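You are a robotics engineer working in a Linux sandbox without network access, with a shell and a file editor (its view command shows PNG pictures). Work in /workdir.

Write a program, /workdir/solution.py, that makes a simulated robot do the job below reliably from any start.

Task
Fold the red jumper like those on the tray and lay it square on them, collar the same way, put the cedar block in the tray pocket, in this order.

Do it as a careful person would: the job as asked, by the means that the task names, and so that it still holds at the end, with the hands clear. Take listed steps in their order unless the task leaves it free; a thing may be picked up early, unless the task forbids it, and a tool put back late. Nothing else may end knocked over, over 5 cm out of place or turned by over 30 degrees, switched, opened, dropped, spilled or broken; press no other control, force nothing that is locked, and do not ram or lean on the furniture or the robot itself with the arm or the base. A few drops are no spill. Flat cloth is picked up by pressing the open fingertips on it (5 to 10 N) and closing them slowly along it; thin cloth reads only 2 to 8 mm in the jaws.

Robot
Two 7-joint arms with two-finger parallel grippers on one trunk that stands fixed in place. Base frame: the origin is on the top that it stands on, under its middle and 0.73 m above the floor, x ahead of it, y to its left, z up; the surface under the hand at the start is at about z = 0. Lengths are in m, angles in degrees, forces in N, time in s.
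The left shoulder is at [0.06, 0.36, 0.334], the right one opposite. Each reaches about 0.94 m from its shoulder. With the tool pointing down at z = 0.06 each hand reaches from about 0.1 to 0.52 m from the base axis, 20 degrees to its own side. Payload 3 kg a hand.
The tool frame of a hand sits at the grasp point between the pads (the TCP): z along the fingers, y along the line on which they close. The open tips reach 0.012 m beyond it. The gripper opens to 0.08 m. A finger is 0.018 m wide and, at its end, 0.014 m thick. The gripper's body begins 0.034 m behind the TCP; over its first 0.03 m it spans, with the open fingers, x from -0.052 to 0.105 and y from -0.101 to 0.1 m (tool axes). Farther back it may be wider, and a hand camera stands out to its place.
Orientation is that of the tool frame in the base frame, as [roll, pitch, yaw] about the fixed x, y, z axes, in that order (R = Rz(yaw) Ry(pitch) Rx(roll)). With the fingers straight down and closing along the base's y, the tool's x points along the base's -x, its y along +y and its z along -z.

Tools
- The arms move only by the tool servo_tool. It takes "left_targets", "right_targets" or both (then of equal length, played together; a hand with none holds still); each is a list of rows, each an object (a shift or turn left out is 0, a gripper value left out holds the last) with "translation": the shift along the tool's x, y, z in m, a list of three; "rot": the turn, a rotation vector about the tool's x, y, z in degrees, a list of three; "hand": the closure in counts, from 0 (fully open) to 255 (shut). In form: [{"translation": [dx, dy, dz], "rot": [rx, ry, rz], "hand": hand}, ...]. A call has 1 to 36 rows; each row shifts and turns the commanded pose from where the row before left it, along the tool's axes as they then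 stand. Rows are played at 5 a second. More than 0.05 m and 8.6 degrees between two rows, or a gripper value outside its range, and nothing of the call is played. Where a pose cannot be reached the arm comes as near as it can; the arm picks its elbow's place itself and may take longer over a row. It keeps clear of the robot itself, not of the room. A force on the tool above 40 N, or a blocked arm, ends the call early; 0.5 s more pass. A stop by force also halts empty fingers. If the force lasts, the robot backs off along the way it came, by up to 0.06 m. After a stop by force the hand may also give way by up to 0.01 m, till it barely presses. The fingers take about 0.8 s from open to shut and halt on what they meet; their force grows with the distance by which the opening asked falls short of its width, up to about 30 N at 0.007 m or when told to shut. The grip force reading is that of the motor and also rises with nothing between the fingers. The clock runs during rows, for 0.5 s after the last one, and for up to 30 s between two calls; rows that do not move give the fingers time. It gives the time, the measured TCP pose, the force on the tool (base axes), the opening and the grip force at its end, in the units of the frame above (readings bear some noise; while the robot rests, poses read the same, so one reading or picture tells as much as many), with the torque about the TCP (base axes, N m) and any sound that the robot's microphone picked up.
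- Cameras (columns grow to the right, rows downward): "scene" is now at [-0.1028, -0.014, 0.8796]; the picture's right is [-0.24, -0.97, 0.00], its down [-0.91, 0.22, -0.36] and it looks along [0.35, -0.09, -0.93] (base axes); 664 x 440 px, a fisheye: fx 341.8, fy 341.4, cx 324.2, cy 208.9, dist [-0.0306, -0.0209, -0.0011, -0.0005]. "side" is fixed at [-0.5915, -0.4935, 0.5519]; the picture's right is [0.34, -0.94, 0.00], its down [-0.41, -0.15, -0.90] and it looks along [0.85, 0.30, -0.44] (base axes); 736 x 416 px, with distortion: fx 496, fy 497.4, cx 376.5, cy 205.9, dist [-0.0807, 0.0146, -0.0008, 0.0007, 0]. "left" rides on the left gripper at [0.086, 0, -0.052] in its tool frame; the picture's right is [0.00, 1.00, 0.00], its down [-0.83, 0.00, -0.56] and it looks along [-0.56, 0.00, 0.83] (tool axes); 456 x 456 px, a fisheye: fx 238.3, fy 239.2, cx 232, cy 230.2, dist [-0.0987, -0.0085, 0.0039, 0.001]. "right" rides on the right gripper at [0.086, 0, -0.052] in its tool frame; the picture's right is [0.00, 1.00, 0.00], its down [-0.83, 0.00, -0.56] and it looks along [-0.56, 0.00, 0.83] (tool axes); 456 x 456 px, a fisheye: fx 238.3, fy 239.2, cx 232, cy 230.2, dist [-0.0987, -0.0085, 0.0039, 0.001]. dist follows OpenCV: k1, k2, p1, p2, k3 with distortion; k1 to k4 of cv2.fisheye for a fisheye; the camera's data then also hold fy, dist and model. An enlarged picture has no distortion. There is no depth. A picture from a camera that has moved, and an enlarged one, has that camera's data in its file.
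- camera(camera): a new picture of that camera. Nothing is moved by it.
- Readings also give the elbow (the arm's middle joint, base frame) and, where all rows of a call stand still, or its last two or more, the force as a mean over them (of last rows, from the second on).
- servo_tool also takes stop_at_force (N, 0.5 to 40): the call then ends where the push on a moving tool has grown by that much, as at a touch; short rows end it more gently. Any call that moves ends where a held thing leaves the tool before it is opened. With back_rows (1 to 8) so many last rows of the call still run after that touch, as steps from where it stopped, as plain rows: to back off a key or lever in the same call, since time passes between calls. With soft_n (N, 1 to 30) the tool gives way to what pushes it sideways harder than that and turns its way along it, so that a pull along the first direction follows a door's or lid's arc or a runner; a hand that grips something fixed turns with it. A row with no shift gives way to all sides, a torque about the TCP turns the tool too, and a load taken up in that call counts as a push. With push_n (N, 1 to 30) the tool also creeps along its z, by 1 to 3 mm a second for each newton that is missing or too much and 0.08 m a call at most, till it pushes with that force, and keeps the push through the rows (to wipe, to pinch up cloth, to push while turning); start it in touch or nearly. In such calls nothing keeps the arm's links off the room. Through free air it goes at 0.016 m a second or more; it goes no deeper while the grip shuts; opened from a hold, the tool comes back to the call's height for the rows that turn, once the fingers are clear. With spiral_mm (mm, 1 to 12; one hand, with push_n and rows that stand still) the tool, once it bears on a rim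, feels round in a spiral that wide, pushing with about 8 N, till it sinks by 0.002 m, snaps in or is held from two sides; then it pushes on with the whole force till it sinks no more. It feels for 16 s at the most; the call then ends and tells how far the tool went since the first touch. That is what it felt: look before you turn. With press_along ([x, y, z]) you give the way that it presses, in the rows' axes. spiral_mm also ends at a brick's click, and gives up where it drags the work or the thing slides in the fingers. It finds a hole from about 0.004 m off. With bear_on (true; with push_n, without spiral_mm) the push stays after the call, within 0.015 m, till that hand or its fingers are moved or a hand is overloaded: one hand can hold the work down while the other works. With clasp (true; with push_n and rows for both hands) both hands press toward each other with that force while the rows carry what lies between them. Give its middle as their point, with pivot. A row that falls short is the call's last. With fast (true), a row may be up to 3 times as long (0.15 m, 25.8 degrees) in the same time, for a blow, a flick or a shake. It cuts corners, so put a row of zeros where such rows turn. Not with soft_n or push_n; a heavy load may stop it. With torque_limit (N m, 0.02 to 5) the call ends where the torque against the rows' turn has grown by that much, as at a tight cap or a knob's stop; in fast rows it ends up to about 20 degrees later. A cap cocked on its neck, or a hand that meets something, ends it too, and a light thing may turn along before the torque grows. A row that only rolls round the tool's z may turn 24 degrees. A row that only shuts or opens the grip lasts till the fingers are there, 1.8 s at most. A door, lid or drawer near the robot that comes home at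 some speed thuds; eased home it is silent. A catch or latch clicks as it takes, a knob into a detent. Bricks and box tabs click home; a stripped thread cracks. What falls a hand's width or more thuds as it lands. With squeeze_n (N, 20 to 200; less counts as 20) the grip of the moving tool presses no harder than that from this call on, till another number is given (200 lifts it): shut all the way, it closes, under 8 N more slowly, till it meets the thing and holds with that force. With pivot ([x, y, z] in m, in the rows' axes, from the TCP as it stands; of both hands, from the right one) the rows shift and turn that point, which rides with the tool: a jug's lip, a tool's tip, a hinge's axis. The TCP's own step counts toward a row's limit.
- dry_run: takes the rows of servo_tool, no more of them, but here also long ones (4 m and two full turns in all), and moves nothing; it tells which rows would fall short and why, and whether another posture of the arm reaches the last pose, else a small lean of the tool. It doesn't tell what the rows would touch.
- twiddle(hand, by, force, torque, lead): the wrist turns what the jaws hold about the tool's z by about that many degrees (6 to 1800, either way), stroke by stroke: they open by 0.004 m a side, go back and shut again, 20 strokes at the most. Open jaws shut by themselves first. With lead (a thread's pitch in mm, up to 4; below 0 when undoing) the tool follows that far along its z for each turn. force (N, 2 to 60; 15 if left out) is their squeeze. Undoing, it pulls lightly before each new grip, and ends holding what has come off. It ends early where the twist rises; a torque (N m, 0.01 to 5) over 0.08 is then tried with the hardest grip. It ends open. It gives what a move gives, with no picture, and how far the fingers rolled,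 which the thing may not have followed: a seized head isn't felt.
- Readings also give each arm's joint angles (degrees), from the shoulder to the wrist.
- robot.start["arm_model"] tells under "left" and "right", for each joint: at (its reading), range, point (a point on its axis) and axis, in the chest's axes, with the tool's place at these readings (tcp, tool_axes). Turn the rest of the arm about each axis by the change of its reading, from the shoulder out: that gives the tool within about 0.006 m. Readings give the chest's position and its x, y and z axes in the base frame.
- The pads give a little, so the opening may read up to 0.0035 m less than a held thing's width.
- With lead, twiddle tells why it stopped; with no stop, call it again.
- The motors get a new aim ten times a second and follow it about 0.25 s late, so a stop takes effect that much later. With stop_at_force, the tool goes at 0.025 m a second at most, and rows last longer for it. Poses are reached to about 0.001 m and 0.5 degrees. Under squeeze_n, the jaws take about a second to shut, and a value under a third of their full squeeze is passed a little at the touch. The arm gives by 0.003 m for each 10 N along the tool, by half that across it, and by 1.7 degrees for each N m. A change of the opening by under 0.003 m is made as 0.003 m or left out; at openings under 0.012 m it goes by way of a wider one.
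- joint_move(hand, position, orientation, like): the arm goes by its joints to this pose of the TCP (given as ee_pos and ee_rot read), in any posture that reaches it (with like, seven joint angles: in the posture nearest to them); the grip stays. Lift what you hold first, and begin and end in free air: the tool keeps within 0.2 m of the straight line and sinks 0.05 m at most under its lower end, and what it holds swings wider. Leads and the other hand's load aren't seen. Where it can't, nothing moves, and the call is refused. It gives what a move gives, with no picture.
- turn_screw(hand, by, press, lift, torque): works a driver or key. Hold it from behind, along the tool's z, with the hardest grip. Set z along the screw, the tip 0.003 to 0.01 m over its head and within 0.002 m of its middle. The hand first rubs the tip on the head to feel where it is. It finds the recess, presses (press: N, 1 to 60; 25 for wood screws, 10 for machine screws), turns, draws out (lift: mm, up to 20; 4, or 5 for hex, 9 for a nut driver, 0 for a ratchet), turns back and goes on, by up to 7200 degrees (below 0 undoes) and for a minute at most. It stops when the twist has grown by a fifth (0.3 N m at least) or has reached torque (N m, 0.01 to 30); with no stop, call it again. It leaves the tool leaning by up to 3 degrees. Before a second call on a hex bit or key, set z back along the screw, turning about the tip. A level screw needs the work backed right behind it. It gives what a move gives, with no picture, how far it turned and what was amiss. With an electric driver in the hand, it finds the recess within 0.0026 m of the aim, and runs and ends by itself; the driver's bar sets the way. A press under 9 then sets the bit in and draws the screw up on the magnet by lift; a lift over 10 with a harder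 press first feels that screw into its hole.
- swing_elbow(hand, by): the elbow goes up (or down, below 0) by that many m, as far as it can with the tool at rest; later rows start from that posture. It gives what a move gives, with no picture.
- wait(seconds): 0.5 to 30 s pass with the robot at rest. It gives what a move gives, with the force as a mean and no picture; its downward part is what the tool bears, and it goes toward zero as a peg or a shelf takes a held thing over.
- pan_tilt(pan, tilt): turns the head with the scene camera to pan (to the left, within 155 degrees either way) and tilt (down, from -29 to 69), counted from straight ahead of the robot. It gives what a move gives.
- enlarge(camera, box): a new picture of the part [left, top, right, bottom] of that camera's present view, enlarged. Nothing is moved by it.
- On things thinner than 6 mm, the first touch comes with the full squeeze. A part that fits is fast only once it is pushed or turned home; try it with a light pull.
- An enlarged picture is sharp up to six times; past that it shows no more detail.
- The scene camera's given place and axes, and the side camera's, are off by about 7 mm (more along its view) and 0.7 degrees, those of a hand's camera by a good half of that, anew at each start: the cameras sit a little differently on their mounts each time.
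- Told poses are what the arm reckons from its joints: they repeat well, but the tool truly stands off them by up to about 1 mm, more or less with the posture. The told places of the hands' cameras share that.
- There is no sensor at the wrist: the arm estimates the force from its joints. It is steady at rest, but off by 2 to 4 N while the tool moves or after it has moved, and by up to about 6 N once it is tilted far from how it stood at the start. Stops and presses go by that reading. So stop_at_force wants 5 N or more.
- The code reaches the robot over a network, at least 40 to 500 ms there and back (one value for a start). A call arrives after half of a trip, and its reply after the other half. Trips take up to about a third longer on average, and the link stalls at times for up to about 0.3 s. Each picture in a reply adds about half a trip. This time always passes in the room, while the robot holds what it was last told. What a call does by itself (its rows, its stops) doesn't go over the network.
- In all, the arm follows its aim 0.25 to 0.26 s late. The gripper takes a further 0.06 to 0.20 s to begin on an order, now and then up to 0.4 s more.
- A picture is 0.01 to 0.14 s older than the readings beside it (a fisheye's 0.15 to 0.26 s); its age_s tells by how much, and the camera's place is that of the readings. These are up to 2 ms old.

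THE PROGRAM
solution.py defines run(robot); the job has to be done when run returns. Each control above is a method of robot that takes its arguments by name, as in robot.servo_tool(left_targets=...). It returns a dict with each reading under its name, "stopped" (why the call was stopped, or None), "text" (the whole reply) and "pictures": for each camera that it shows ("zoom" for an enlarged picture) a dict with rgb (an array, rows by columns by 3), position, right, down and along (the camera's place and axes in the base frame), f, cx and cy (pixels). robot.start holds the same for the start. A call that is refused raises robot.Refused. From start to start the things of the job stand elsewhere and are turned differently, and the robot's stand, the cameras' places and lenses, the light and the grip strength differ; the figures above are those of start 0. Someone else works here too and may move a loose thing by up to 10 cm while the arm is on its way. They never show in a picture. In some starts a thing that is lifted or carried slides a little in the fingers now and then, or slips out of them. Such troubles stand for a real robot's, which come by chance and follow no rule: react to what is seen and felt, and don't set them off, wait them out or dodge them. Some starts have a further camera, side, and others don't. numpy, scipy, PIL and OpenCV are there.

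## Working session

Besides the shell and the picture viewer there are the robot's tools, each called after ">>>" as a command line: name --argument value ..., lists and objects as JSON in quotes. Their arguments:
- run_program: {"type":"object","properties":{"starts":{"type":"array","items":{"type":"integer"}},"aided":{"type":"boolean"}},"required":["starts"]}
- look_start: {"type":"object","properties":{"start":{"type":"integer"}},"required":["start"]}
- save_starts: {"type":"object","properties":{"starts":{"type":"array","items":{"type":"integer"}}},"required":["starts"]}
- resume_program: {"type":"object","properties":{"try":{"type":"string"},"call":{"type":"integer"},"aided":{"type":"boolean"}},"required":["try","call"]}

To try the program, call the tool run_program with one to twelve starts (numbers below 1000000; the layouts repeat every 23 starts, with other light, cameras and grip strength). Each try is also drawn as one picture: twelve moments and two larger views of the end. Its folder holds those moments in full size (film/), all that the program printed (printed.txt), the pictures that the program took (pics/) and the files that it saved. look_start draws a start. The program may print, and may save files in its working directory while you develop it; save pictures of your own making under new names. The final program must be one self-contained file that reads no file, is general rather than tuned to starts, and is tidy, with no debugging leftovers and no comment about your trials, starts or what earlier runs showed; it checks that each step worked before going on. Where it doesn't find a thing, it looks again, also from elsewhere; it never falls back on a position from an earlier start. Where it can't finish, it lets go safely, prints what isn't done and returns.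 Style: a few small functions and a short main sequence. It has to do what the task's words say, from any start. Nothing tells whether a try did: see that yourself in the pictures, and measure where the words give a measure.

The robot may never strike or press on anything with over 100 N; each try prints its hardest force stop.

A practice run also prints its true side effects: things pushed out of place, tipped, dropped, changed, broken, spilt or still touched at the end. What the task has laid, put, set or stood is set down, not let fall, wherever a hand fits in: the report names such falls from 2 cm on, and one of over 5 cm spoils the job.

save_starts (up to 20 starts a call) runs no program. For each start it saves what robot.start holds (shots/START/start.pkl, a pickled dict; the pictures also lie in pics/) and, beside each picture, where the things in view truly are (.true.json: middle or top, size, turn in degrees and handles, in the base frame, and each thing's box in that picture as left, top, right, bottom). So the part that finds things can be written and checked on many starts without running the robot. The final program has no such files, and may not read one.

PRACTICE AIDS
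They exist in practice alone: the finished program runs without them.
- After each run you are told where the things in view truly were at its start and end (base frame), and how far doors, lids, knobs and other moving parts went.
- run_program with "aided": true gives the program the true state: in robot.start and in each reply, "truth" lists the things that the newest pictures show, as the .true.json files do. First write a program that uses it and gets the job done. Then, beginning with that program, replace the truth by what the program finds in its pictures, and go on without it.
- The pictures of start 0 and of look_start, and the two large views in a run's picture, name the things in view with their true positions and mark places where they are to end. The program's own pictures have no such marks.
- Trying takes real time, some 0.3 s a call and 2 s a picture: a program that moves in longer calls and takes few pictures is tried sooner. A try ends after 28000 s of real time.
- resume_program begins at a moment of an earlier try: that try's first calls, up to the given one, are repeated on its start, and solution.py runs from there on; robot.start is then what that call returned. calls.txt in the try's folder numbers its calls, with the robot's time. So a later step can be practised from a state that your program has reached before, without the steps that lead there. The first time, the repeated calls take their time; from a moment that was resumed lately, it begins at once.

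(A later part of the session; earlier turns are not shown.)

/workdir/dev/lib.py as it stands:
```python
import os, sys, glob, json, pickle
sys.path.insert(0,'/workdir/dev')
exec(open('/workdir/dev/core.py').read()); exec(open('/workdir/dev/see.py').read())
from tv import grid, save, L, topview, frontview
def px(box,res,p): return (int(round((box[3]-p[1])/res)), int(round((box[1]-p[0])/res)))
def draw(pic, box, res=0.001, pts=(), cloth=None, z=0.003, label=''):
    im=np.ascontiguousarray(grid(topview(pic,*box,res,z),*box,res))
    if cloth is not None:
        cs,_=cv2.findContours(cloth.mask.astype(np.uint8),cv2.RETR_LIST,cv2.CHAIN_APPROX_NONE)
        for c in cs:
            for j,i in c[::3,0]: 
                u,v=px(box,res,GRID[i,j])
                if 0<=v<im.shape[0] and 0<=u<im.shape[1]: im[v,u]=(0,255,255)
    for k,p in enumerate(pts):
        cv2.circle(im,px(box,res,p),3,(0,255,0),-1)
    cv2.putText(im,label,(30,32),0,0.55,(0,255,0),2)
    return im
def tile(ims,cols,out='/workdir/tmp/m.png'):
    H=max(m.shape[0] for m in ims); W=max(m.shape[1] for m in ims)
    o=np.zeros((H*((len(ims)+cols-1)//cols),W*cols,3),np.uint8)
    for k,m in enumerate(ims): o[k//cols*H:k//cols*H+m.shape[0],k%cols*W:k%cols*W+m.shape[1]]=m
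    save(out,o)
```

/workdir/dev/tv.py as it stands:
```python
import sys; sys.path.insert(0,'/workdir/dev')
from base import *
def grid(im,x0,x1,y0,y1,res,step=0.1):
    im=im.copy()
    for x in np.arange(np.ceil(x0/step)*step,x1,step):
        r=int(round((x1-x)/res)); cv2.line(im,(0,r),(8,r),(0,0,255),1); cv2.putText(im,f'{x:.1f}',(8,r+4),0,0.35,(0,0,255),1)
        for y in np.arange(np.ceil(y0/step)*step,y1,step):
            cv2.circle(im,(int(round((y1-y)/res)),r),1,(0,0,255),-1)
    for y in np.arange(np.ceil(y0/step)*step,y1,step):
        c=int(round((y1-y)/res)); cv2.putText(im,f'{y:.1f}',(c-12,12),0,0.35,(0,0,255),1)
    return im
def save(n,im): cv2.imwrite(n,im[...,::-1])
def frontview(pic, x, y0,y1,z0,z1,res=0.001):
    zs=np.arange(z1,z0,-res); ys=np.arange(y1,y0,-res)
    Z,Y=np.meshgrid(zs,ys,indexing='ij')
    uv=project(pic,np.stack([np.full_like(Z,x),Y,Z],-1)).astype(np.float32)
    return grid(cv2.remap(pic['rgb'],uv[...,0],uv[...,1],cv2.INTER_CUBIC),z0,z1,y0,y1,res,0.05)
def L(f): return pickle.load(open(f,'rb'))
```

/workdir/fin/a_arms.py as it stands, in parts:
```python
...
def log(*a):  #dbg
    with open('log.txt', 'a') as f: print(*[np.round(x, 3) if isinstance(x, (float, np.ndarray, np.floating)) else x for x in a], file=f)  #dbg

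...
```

View /workdir/tmp/m.png

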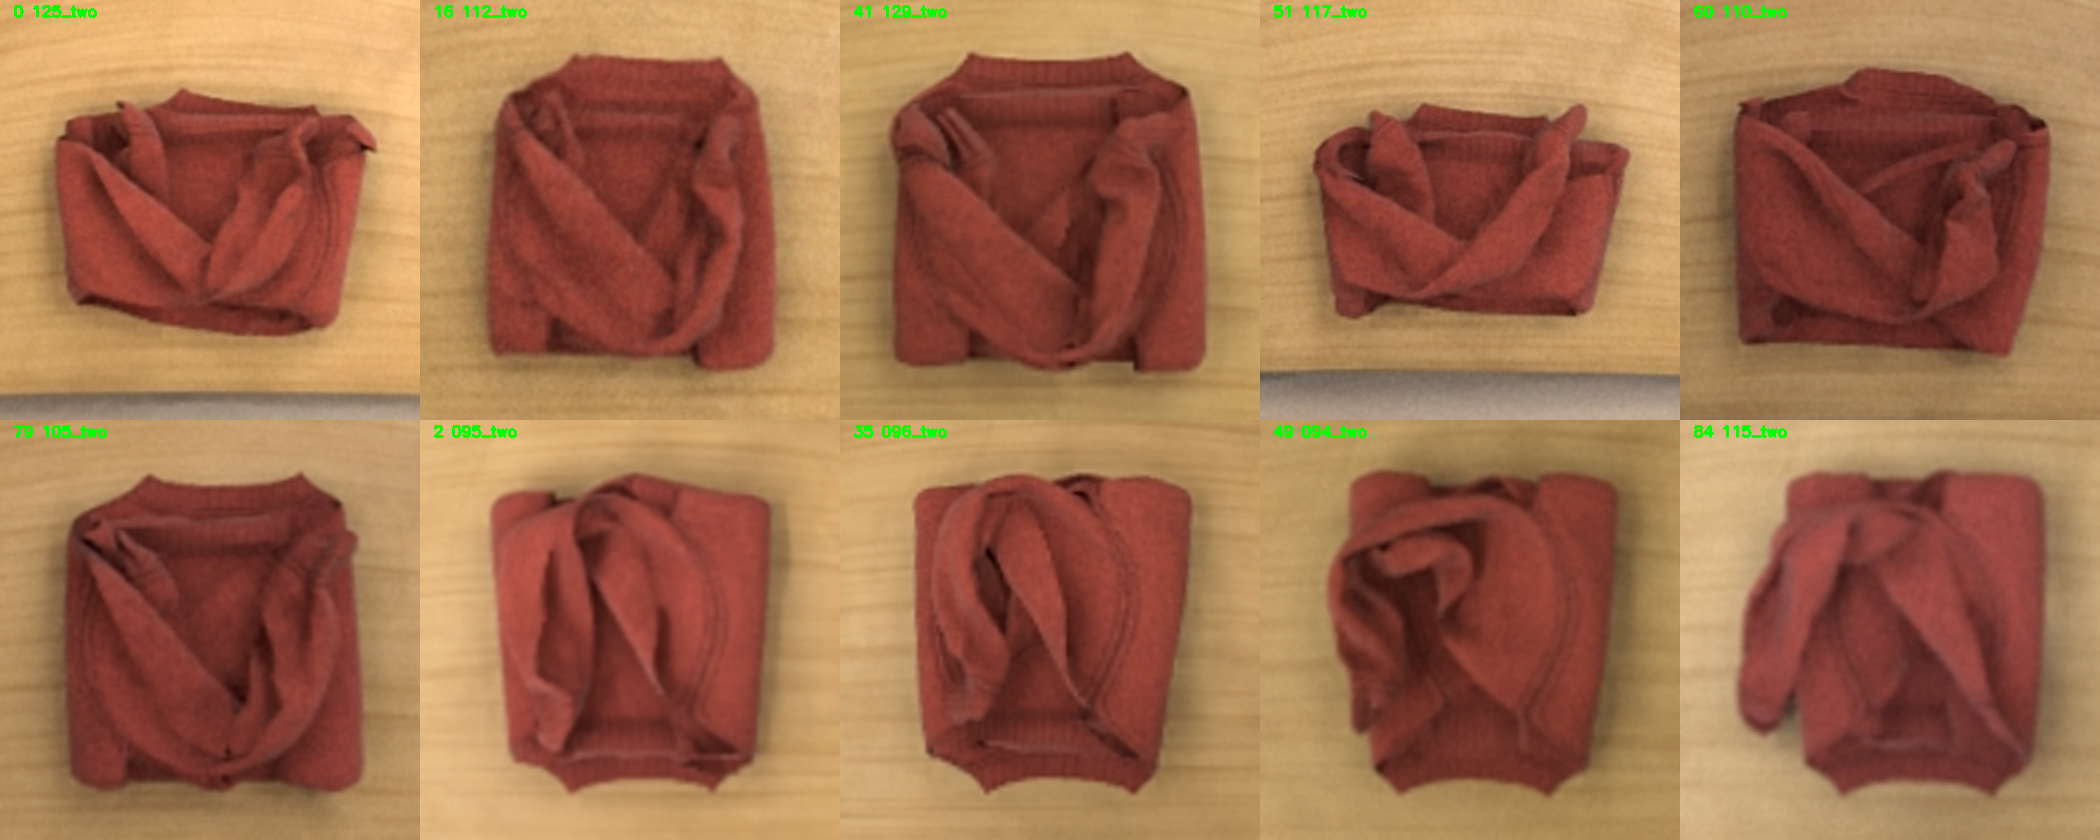

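```bash
cd /workdir; for s in 0 51 60 16 41 79 24 2; do echo == $s; grep -B14 "^Tlay" runs/028_start$s/log.txt | tail -15 | grep -E "^    T |near|far|taut" | cut -c1-200 | sed 's/ q .*//' | head -9; done; grep -B22 "^taut" runs/028_start51/log.txt | cut -c1-200
```

```text
== 0
    far [0.542 0.002 0.044] [90. 30. 10.] F [0.5, -0.9, -1.5] w 0.006
    T [[0.558, 0.008, 0.027], [0.548, 0.773, 0.035], [0.442, 0.527, 0.001], [0.475, 0.205, 0.001]] [0.414, 0.364, 0.002] 0.59 0.053
    near [0.504 0.751 0.025] [92.  0.  0.] F [0.1, -0.3, -1.1] w 0.0043
    far [0.506 0.009 0.025] [90.  0. 10.] F [0.1, 0.7, -1.1] w 0.005
    far [0.506 0.009 0.025] [90.  0. 10.] F [1.2, 0.8, -1.0] w 0.035
    far [0.504 0.009 0.115] [90.  0. 10.] F [0.3, -0.4, -1.2] w 0.035
    far [0.432 0.01  0.199] [90.  0.  0.] F [0.6, -0.3, -1.9] w 0.035
    far [0.414 0.314 0.303] [90.  0. 10.] F [0.3, 0.7, -1.9] w 0.035
    T [[0.531, 0.028, 0.002], [0.503, 0.765, 0.015], [0.441, 0.527, 0.001], [0.477, 0.211, 0.001]] [0.414, 0.365, 0.002] 0.61 0.031
== 51
    near [0.51  0.75  0.025] [92.  0.  0.] F [1.0, -0.5, 1.5] w 0.0051
    far [0.511 0.008 0.025] [90.  0. 10.] F [0.1, -1.1, -0.5] w 0.007
[69] swing_elbow real 18 sim 148.3  ['left hand out of reach, approached as far as the arm can: row 1']
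    far [0.51  0.009 0.024] [90.  0. 10.] F [-0.8, -2.0, -0.8] w 0.007
    far [0.51  0.009 0.025] [90.  0. 10.] F [-0.8, -0.2, -1.6] w 0.0351
    far [0.51  0.009 0.115] [90.  0. 10.] F [-0.8, -0.3, -0.9] w 0.0351
    far [0.439 0.009 0.199] [90.  0.  0.] F [-0.6, -2.3, -2.0] w 0.0351
    far [0.421 0.313 0.304] [90.  0. 10.] F [-1.9, -0.4, -0.8] w 0.0351
    T [[0.525, 0.036, 0.002], [0.509, 0.756, 0.017], [0.463, 0.519, 0.001], [0.489, 0.208, 0.001]] [0.429, 0.361, 0.002] 0.62 0.034
== 60
    far [0.536 0.001 0.046] [90. 30. 10.] F [-1.9, -3.8, -0.4] w 0.0059
    T [[0.536, 0.016, 0.033], [0.542, 0.764, 0.038], [0.435, 0.524, 0.001], [0.451, 0.21, 0.001]] [0.392, 0.366, 0.002] 0.57 0.061
    near [0.498 0.75  0.026] [92.  0.  0.] F [0.6, -0.6, 3.5] w 0.0037
    far [0.498 0.01  0.024] [90.  0. 10.] F [0.7, -1.8, 0.4] w 0.0048
    far [0.498 0.01  0.024] [90.  0. 10.] F [0.7, -1.4, 0.3] w 0.0348
    far [0.498 0.009 0.115] [90.  0. 10.] F [0.4, -0.8, -1.3] w 0.0348
    far [0.425 0.009 0.201] [90.  0.  0.] F [0.0, -0.2, -0.2] w 0.0348
    far [0.406 0.314 0.303] [90.  0. 10.] F [-0.1, -1.9, -1.4] w 0.0348
    T [[0.477, 0.027, 0.006], [0.497, 0.756, 0.016], [0.432, 0.526, 0.001], [0.455, 0.217, 0.001]] [0.391, 0.368, 0.002] 0.59 0.034
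== 16
    far [0.544 0.017 0.045] [90. 30. 10.] F [-0.1, -1.0, 0.4] w 0.0046
    T [[0.548, 0.017, 0.025], [0.547, 0.779, 0.035], [0.386, 0.548, 0.001], [0.4, 0.225, 0.001]] [0.344, 0.386, 0.002] 0.62 0.052
    near [0.505 0.766 0.026] [92.  0.  0.] F [-0.2, -0.8, 1.9] w 0.0031
    far [0.505 0.023 0.025] [90.  0. 10.] F [-1.0, 1.0, 1.9] w 0.0046
    far [0.505 0.023 0.024] [90.  0. 10.] F [0.0, 1.0, 2.1] w 0.0356
    far [0.505 0.023 0.114] [90.  0. 10.] F [0.8, 1.4, 0.5] w 0.0356
    far [0.433 0.023 0.201] [90.  0.  0.] F [1.5, 1.6, 0.0] w 0.0356
    far [0.415 0.329 0.304] [90.  0. 10.] F [0.9, 1.2, 0.6] w 0.0356
    T [[0.492, 0.023, 0.004], [0.504, 0.771, 0.016], [0.386, 0.548, 0.001], [0.4, 0.226, 0.001]] [0.344, 0.386, 0.002] 0.62 0.029
== 41
    far [ 0.553 -0.     0.045] [90. 30. 10.] F [-1.7, -0.8, -1.5] w 0.0037
    T [[0.553, -0.007, 0.043], [0.555, 0.771, 0.038], [0.406, 0.543, 0.008], [0.404, 0.221, 0.001]] [0.358, 0.385, 0.002] 0.62 0.057
    near [0.513 0.752 0.026] [-85.   0.   0.] F [1.4, 1.5, 2.1] w 0.0026
    far [0.511 0.009 0.025] [90.  0. 10.] F [-0.4, -0.3, -0.3] w 0.0035
    far [0.511 0.009 0.025] [90.  0. 10.] F [0.2, -0.6, -0.3] w 0.0355
    far [0.512 0.009 0.115] [90.  0. 10.] F [-1.7, -0.7, -1.6] w 0.0355
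    far [0.441 0.008 0.2  ] [90.  0.  0.] F [0.3, 0.4, -0.9] w 0.0355
    far [0.423 0.314 0.304] [90.  0. 10.] F [-1.1, 1.3, -1.3] w 0.0355
    T [[0.499, 0.004, 0.01], [0.512, 0.763, 0.018], [0.407, 0.542, 0.008], [0.404, 0.222, 0.001]] [0.358, 0.385, 0.002] 0.63 0.034
== 79
    far [ 0.549 -0.     0.044] [90. 30. 10.] F [-0.6, 0.8, 1.6] w 0.0034
    T [[0.553, -0.011, 0.039], [0.553, 0.768, 0.04], [0.406, 0.534, 0.001], [0.409, 0.214, 0.001]] [0.364, 0.374, 0.002] 0.64 0.058
    near [0.508 0.751 0.025] [-85.   0.   0.] F [0.1, 0.1, 2.0] w 0.0027
    far [0.508 0.01  0.025] [90.  0. 10.] F [1.2, -0.7, 1.5] w 0.0034
    far [0.508 0.01  0.026] [90.  0. 10.] F [1.2, -1.4, 1.6] w 0.0353
    far [0.508 0.009 0.115] [90.  0. 10.] F [-0.1, 1.2, 1.3] w 0.0353
    far [0.436 0.01  0.2  ] [90.  0.  0.] F [0.3, 0.4, 0.7] w 0.0353
    far [0.418 0.314 0.304] [90.  0. 10.] F [0.4, 0.1, -0.1] w 0.0353
    T [[0.505, -0.001, 0.009], [0.507, 0.761, 0.017], [0.406, 0.534, 0.001], [0.408, 0.215, 0.001]] [0.364, 0.374, 0.002] 0.63 0.033
== 24
    far [0.551 0.002 0.044] [90. 30. 10.] F [-0.6, -1.3, -2.2] w 0.0067
    T [[0.553, 0.018, 0.035], [0.573, 0.762, 0.042], [0.444, 0.53, 0.003], [0.468, 0.207, 0.002]] [0.408, 0.367, 0.006] 0.56 0.052
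    near [0.512 0.75  0.025] [-125.    0.    0.] F [0.0, 0.5, 1.0] w 0.0023
    far [0.512 0.01  0.025] [90.  0. 10.] F [-0.3, 0.5, 0.0] w 0.0067
    far [0.512 0.01  0.025] [90.  0. 10.] F [-0.3, 0.9, 0.2] w 0.0347
    far [0.511 0.009 0.114] [90.  0. 10.] F [0.2, 2.1, -0.6] w 0.0347
    far [0.441 0.01  0.2  ] [90.  0.  0.] F [-0.2, -1.6, 0.1] w 0.0347
    far [0.422 0.314 0.304] [90.  0. 10.] F [-1.3, 1.1, -1.8] w 0.0347
    T [[0.485, 0.034, 0.003], [0.529, 0.755, 0.016], [0.438, 0.533, 0.002], [0.47, 0.218, 0.003]] [0.406, 0.37, 0.006] 0.59 0.03
== 2
    near [0.222 0.668 0.044] [-103.    0.    0.] F [0.2, -2.1, 1.3] w 0.0037
    far [ 0.222 -0.089  0.069] [90. -7. -2.] F [2.7, 1.3, 1.6] w 0.0046
    T [[0.221, -0.104, 0.073], [0.229, 0.684, 0.033], [0.352, 0.454, 0.001], [0.351, 0.134, 0.001]] [0.395, 0.293, 0.002] 0.62 0.076
    near [0.263 0.66  0.025] [-103.    0.    0.] F [-1.7, -0.1, 0.0] w 0.0037
    far [ 0.279 -0.079  0.082] [90. -1.  9.] F [0.0, 1.1, -0.6] w 0.0046
    far [ 0.279 -0.079  0.081] [90. -1.  9.] F [0.2, 0.6, -0.6] w 0.0357
    far [ 0.278 -0.079  0.173] [90. -1.  8.] F [0.6, 0.8, -1.2] w 0.0357
    far [0.35  0.223 0.303] [90.  0. 10.] F [0.3, -0.2, -1.5] w 0.0357
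    T [[0.266, -0.089, 0.074], [0.27, 0.676, 0.014], [0.352, 0.454, 0.001], [0.349, 0.135, 0.001]] [0.395, 0.294, 0.002] 0.62 0.077
    far [0.42  0.329 0.241] [90.  3.  1.] F [-1.0, -0.1, -1.5] w 0.08 q [-92, -56, 134, 59, 36, 74, -41] elb [ 0.13 -0.07  0.46] 
    T [[0.417, 0.316, 0.001], [0.457, 0.744, 0.412], [0.484, 0.725, 0.151], [0.452, 0.503, 0.001]] [0.474, 0.649, 0.01] 0.27 0.427
cuff [0.425 0.294] beyond -0.034 92.294
[57] joint_move REFUSED it found no way there; nothing moved
[58] servo_tool real 16 sim 119.2  
    far [0.426 0.294 0.108] [92.  0.  0.] F [-0.4, -1.5, -1.6] w 0.08 q [-93, -60, 140, 72, 39, 62, -49] elb [ 0.13 -0.06  0.44] 
[59] servo_tool real 13 sim 120.4  
    far [0.425 0.294 0.02 ] [92.  0.  0.] F [-1.1, -1.4, 0.8] w 0.0499 q [-95, -69, 142, 68, 43, 57, -49] elb [ 0.14 -0.05  0.39] 
[60] servo_tool real 19 sim 122.2  
    far [0.426 0.295 0.014] [92.  0.  0.] F [-1.2, 0.6, 6.7] w 0.0503 q [-96, -70, 143, 67, 43, 57, -50] elb [ 0.14 -0.05  0.38] 
[61] servo_tool real 89 sim 129.5  
    far [0.425 0.294 0.014] [92.  0.  0.] F [-0.8, -1.0, 2.9] w 0.0074 q [-95, -70, 142, 67, 43, 57, -50] elb [ 0.14 -0.05  0.38] 
[62] servo_tool real 44 sim 132.5  
    near [0.42  0.689 0.399] [92.  0.  0.] F [0.2, -0.3, 1.0] w 0.0051 q [-45, -13, 3, 123, 0, 70, 49] elb [0.07 0.36 0.66] 
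    far [0.422 0.069 0.399] [90.  0. 20.] F [-1.3, -0.5, -1.4] w 0.0074 q [-73, 15, 123, 122, 1, 50, -41] elb [ 0.14 -0.38  0.65] 
[63] servo_tool real 23 sim 134.4  
    near [0.24  0.695 0.34 ] [92.  0.  0.] F [1.8, 0.6, 0.2] w 0.0051 q [-52, -31, -9, 147, -5, 63, 34] elb [-0.    0.3   0.65] 
    far [0.239 0.065 0.339] [90.  0. 10.] F [-0.8, -1.5, -0.8] w 0.0074 q [-74, 25, 142, 141, -15, 51, -12] elb [ 0.13 -0.42  0.65] 
    T [[0.241, 0.087, 0.332], [0.239, 0.7, 0.332], [0.256, 0.516, 0.123], [0.252, 0.201, 0.167]] [0.253, 0.352, 0.086] 0.22 0.359
[64] servo_tool real 74 sim 140.0  
    near [0.239 0.765 0.34 ] [92.  0.  0.] F [1.3, 2.9, 0.2] w 0.0051 q [-53, -19, -12, 137, -4, 61, 30] elb [0.03 0.35 0.66] 
    far [ 0.24  -0.004  0.339] [90.  0. 10.] F [-0.2, -4.8, -2.3] w 0.0074 q [-81, 38, 145, 150, -21, 55, -10] elb [ 0.13 -0.49  0.62] 
taut 0.379
```

```bash
cd /workdir; M=0.6 python3 dev/raw.py 028 T 480 4 0,51,60,16,41,79,2,35,49
```

```text
10
```

View /workdir/tmp/m.png

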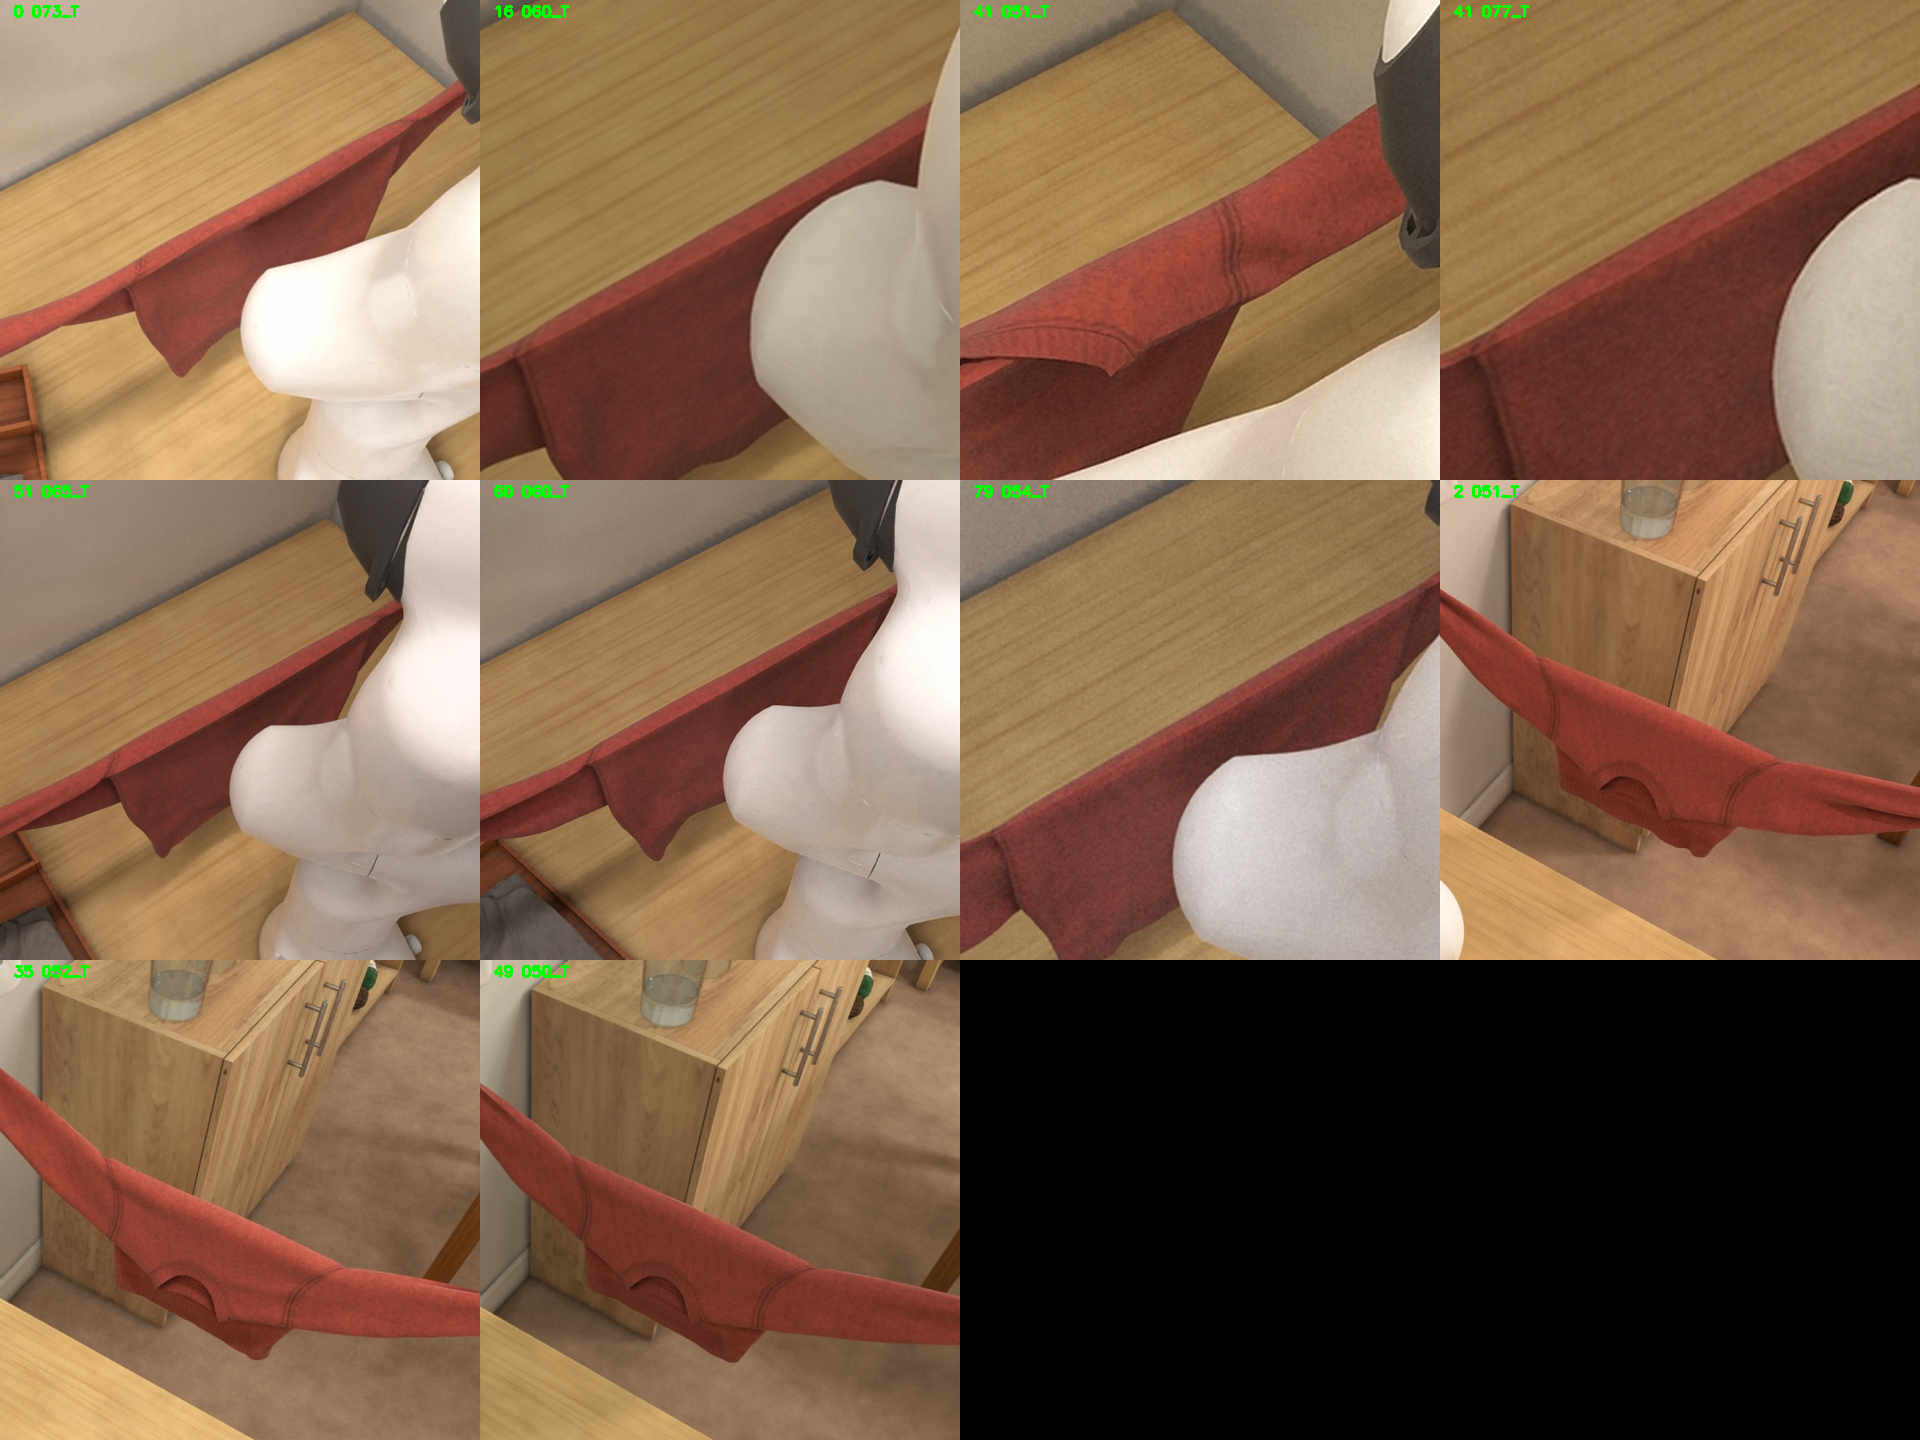

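```bash
cd /workdir; for s in 31 2 35 49 84; do grep -B2 -A1 "^cuff far" runs/028_start$s/log.txt | grep -E "^    T|^cuff" | cut -c1-200; done; python3 - <<'E'
exec(open('/workdir/dev/lib.py').read())
ims=[]
for s in (31,2,35,49,84):
    f=glob.glob(f'/workdir/runs/028_start{s}/*_hem.pkl')[0]; im=L(f)['rgb']
    ims.append(cv2.resize(im[100:356,200:456] if 0 else im,None,fx=1.5,fy=1.5,interpolation=cv2.INTER_CUBIC))
tile(ims,3)
E
```

```text
    T [[0.193, -0.17, 0.013], [0.214, 0.569, 0.004], [0.316, 0.355, 0.001], [0.312, 0.034, 0.001]] [0.363, 0.194, 0.002] 0.58 0.066
cuff far [ 0.193 -0.116] [-0.316  0.021] 71.371 0.057
    T [[0.264, -0.085, 0.074], [0.274, 0.669, 0.005], [0.353, 0.451, 0.002], [0.35, 0.135, 0.001]] [0.4, 0.293, 0.002] 0.57 0.076
cuff far [ 0.269 -0.087] [-0.378  0.052] 91.321 0.057
    T [[0.273, -0.13, 0.062], [0.271, 0.612, 0.005], [0.373, 0.395, 0.001], [0.362, 0.072, 0.001]] [0.416, 0.231, 0.002] 0.58 0.082
cuff far [ 0.261 -0.135] [-0.374  0.038] 93.836 0.057
    T [[0.284, -0.099, 0.062], [0.271, 0.645, 0.004], [0.361, 0.428, 0.001], [0.352, 0.107, 0.001]] [0.404, 0.266, 0.002] 0.58 0.078
cuff far [ 0.272 -0.079] [-0.349  0.052] 94.862 0.057
    T [[0.284, -0.103, 0.062], [0.275, 0.642, 0.004], [0.351, 0.424, 0.001], [0.345, 0.106, 0.001]] [0.398, 0.264, 0.002] 0.57 0.083
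cuff far [ 0.27  -0.089] [-0.355  0.061] 98.382 0.057
```

View /workdir/tmp/m.png

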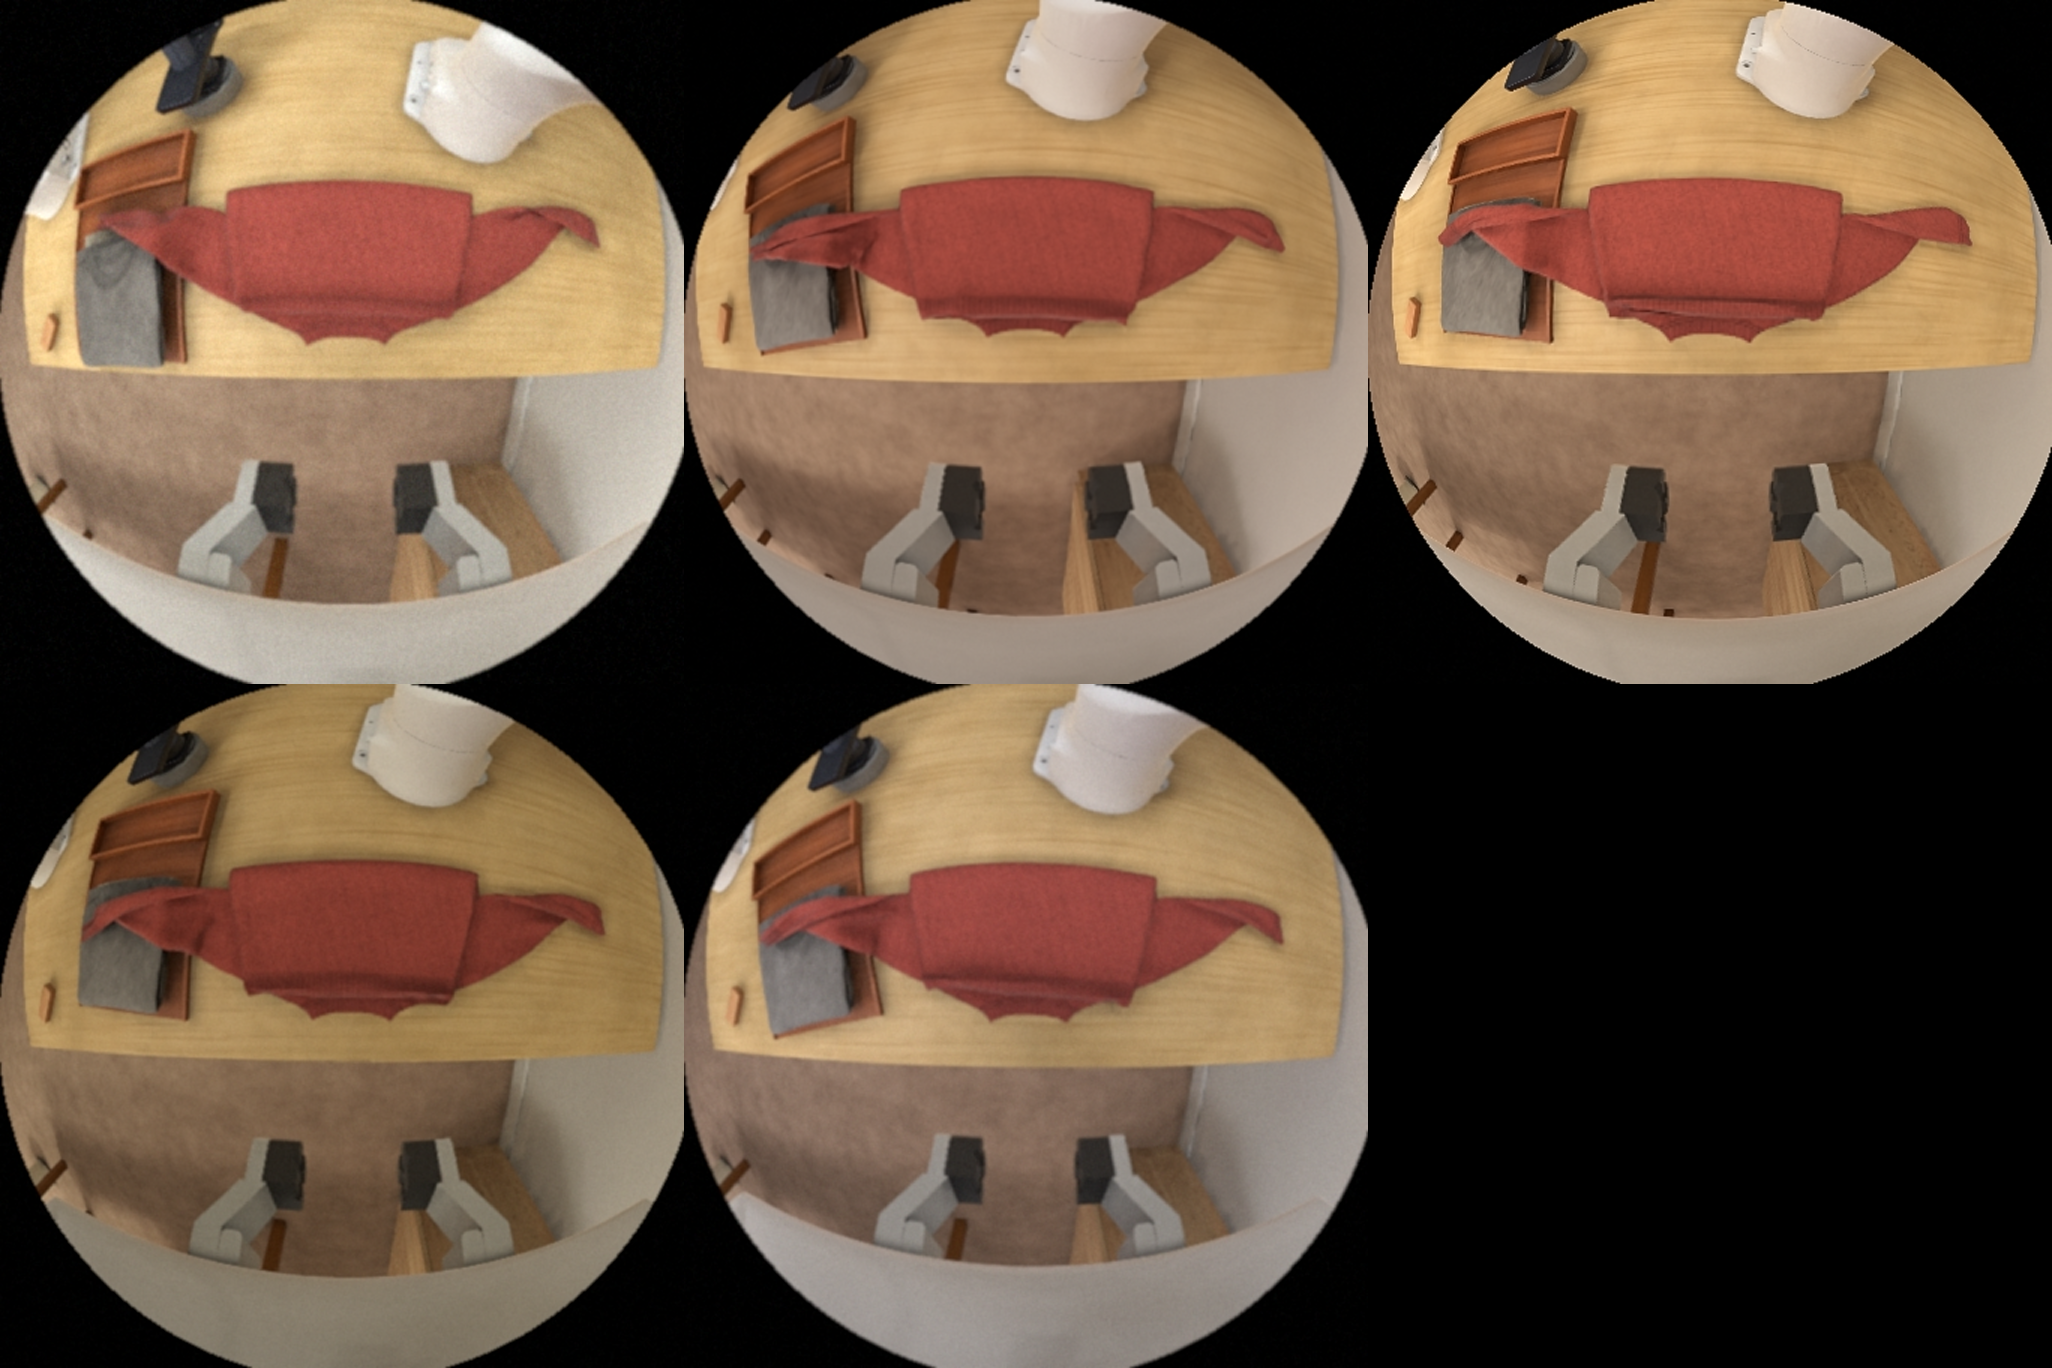

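```bash
cd /workdir; cat > dev/sl.py <<'E'
import sys,re,glob,numpy as np
# sl.py RUN: sleeve grips: depth on the cuff, and resulting side
np.set_printoptions(suppress=True,precision=3)
nums=lambda s:[float(x) for x in re.findall(r'-?\d+\.?\d*(?:e-?\d+)?',s)]
for d in sorted(glob.glob(f'/workdir/runs/{sys.argv[1]}_*'),key=lambda d:(int(d.split('start')[-1])%23 in (2,3,6,8,12,15,17,19),int(d.split('start')[-1]))):
    L=open(d+'/log.txt').read().split('\n'); out=[]
    for i,l in enumerate(L):
        if re.match(r'cuff (near|far)',l):
            hand=l.split()[1]; v=nums(l); T=[];H=[]
            for j in range(i+1,min(i+45,len(L))):
                if L[j].startswith('    T '):
                    h=[k for k in L[i:j] if k.startswith('    '+hand)]
                    if h: T.append(nums(L[j])); H.append(nums(h[-1]))
            if len(T)<2: continue
            k=int(np.argmin([np.linalg.norm(np.array(T[1][3*c:3*c+3])-H[1][:3]) for c in (0,1)]))
            out.append(f"  {hand} uv {v[2]:.3f} {v[3]:.3f} inward {v[4]:.0f} cuff-tcp at grip {np.array(T[0][3*k:3*k+3])-H[0][:3]} w {H[0][9]} | peak {np.array(H[1][:6])} w {H[1][9]} cuff-tcp {np.array(T[1][3*k:3*k+3])-H[1][:3]}")
        if l.startswith('package'): out.append('  '+l)
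    if out: print(d.split('/')[-1]); print('\n'.join(out))
E
python3 dev/sl.py 028
```

```text
028_start0
  near uv -0.356 0.106 inward 83 cuff-tcp at grip [ 0.014  0.003 -0.013] w 0.006 | peak [  0.556   0.467   0.188 -11.      0.      0.   ] w 0.0047 cuff-tcp [ 0.002 -0.004 -0.023]
  near uv 0.354 0.024 inward -74 cuff-tcp at grip [-0.003  0.008 -0.007] w 0.0045 | peak [ 0.557  0.336  0.193 10.     0.     0.   ] w 0.0045 cuff-tcp [-0.006 -0.001 -0.008]
  package 0.157 [-0.096  0.113] 0.209 ends [-0.092  0.099] [-0.099  0.109] v [-0.005  0.161]
028_start16
  near uv -0.363 0.023 inward 90 cuff-tcp at grip [-0.007 -0.014 -0.008] w 0.0041 | peak [  0.55    0.466   0.188 -14.      0.      0.   ] w 0.0041 cuff-tcp [-0.014  0.006 -0.009]
  near uv 0.356 -0.000 inward -100 cuff-tcp at grip [ 0.001  0.006 -0.013] w 0.0043 | peak [  0.552   0.336   0.192 -16.      0.      0.   ] w 0.0041 cuff-tcp [-0.008  0.002 -0.017]
  package 0.181 [-0.08   0.092] 0.172 ends [-0.083  0.095] [-0.073  0.089] v [-0.004  0.187]
028_start41
  near uv -0.376 0.036 inward 80 cuff-tcp at grip [-0.003 -0.006 -0.008] w 0.0054 | peak [  0.567   0.455   0.192 -14.      0.      0.   ] w 0.0038 cuff-tcp [-0.005  0.001 -0.008]
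  near uv 0.355 0.009 inward -94 cuff-tcp at grip [ 0.002  0.017 -0.011] w 0.0056 | peak [  0.566   0.323   0.189 -10.      0.      0.   ] w 0.0037 cuff-tcp [-0.017  0.004 -0.016]
  package 0.18 [-0.091  0.087] 0.178 ends [-0.093  0.091] [-0.085  0.089] v [-0.004  0.182]
028_start51
  near uv -0.350 0.084 inward 75 cuff-tcp at grip [ 0.013  0.013 -0.011] w 0.0027 | peak [  0.563   0.444   0.191 -14.      0.      0.   ] w 0.0027 cuff-tcp [ 0.01  -0.005 -0.016]
  near uv 0.351 0.047 inward -71 cuff-tcp at grip [-0.006  0.021 -0.011] w 0.0066 | peak [ 0.563  0.314  0.189 13.     0.     0.   ] w 0.0051 cuff-tcp [-0.023 -0.004 -0.009]
  package 0.149 [-0.11   0.106] 0.216 ends [-0.099  0.094] [-0.113  0.101] v [-0.001  0.151]
028_start60
  near uv -0.357 0.082 inward 73 cuff-tcp at grip [-0.009 -0.015 -0.011] w 0.0067 | peak [  0.548   0.46    0.19  -11.      0.      0.   ] w 0.0044 cuff-tcp [-0.016  0.006 -0.013]
  near uv 0.346 0.067 inward -72 cuff-tcp at grip [-0.003  0.015 -0.01 ] w 0.0067 | peak [ 0.549  0.33   0.192 12.     0.     0.   ] w 0.0059 cuff-tcp [-0.014 -0.002 -0.01 ]
  package 0.168 [-0.093  0.093] 0.186 ends [-0.084  0.092] [-0.094  0.094] v [0.001 0.179]
028_start79
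  near uv -0.361 0.053 inward 81 cuff-tcp at grip [-0.003 -0.009 -0.002] w 0.0034 | peak [  0.561   0.444   0.192 -13.      0.      0.   ] w 0.003 cuff-tcp [-0.01   0.001 -0.001]
  near uv 0.360 0.023 inward -84 cuff-tcp at grip [-0.002  0.018 -0.003] w 0.0061 | peak [0.564 0.314 0.193 0.    0.    0.   ] w 0.0057 cuff-tcp [-0.017 -0.002 -0.003]
  package 0.182 [-0.08   0.092] 0.172 ends [-0.085  0.089] [-0.075  0.091] v [-0.004  0.182]
028_start2
  far uv -0.378 0.052 inward 91 cuff-tcp at grip [-0.001  0.003  0.005] w 0.0044 | peak [  0.203   0.356   0.19  175.    -35.      0.   ] w 0.0044 cuff-tcp [0.001 0.    0.005]
  near uv 0.365 0.042 inward -99 cuff-tcp at grip [ 0.004  0.012 -0.009] w 0.0055 | peak [  0.202   0.226   0.186  -3.    -50.      0.   ] w 0.0037 cuff-tcp [-0.002 -0.002 -0.015]
  package 0.18 [-0.089  0.074] 0.164 ends [-0.093  0.079] [-0.085  0.071] v [-0.01   0.182]
028_start35
  far uv -0.374 0.038 inward 94 cuff-tcp at grip [ 0.001  0.007 -0.009] w 0.0043 | peak [  0.207   0.305   0.19  178.    -35.      0.   ] w 0.0043 cuff-tcp [-0.012  0.001 -0.001]
  near uv 0.365 0.016 inward -89 cuff-tcp at grip [ 0.     0.008 -0.011] w 0.0059 | peak [  0.206   0.175   0.187   7.    -50.      0.   ] w 0.0038 cuff-tcp [-0.006  0.    -0.017]
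  package 0.186 [-0.094  0.068] 0.162 ends [-0.096  0.073] [-0.092  0.06 ] v [-0.008  0.186]
028_start49
  far uv -0.349 0.052 inward 95 cuff-tcp at grip [ 0.007 -0.018 -0.01 ] w 0.0057 | peak [  0.202   0.334   0.188 179.    -35.      0.   ] w 0.0056 cuff-tcp [ 0.008  0.004 -0.018]
  near uv 0.366 0.033 inward -92 cuff-tcp at grip [ 0.     0.009 -0.013] w 0.0056 | peak [  0.202   0.205   0.188   4.    -50.      0.   ] w 0.0052 cuff-tcp [-0.004  0.001 -0.015]
  package 0.181 [-0.082  0.08 ] 0.162 ends [-0.074  0.086] [-0.072  0.072] v [-0.008  0.182]
028_start84
  far uv -0.355 0.061 inward 98 cuff-tcp at grip [ 0.004 -0.015 -0.01 ] w 0.0042 | peak [  0.204   0.333   0.192 182.    -35.      0.   ] w 0.0042 cuff-tcp [ 0.006  0.003 -0.016]
  near uv 0.354 0.036 inward -93 cuff-tcp at grip [ 0.012  0.016 -0.007] w 0.0072 | peak [  0.202   0.204   0.188   3.    -50.      0.   ] w 0.0048 cuff-tcp [ 0.005 -0.008 -0.018]
  package 0.178 [-0.103  0.07 ] 0.174 ends [-0.083  0.069] [-0.105  0.067] v [-0.003  0.18 ]
```

```bash
cd /workdir; M=0.6 python3 dev/raw.py 028 peel 400 6 16,41,79,2,35,49,84
```

```text
14
```

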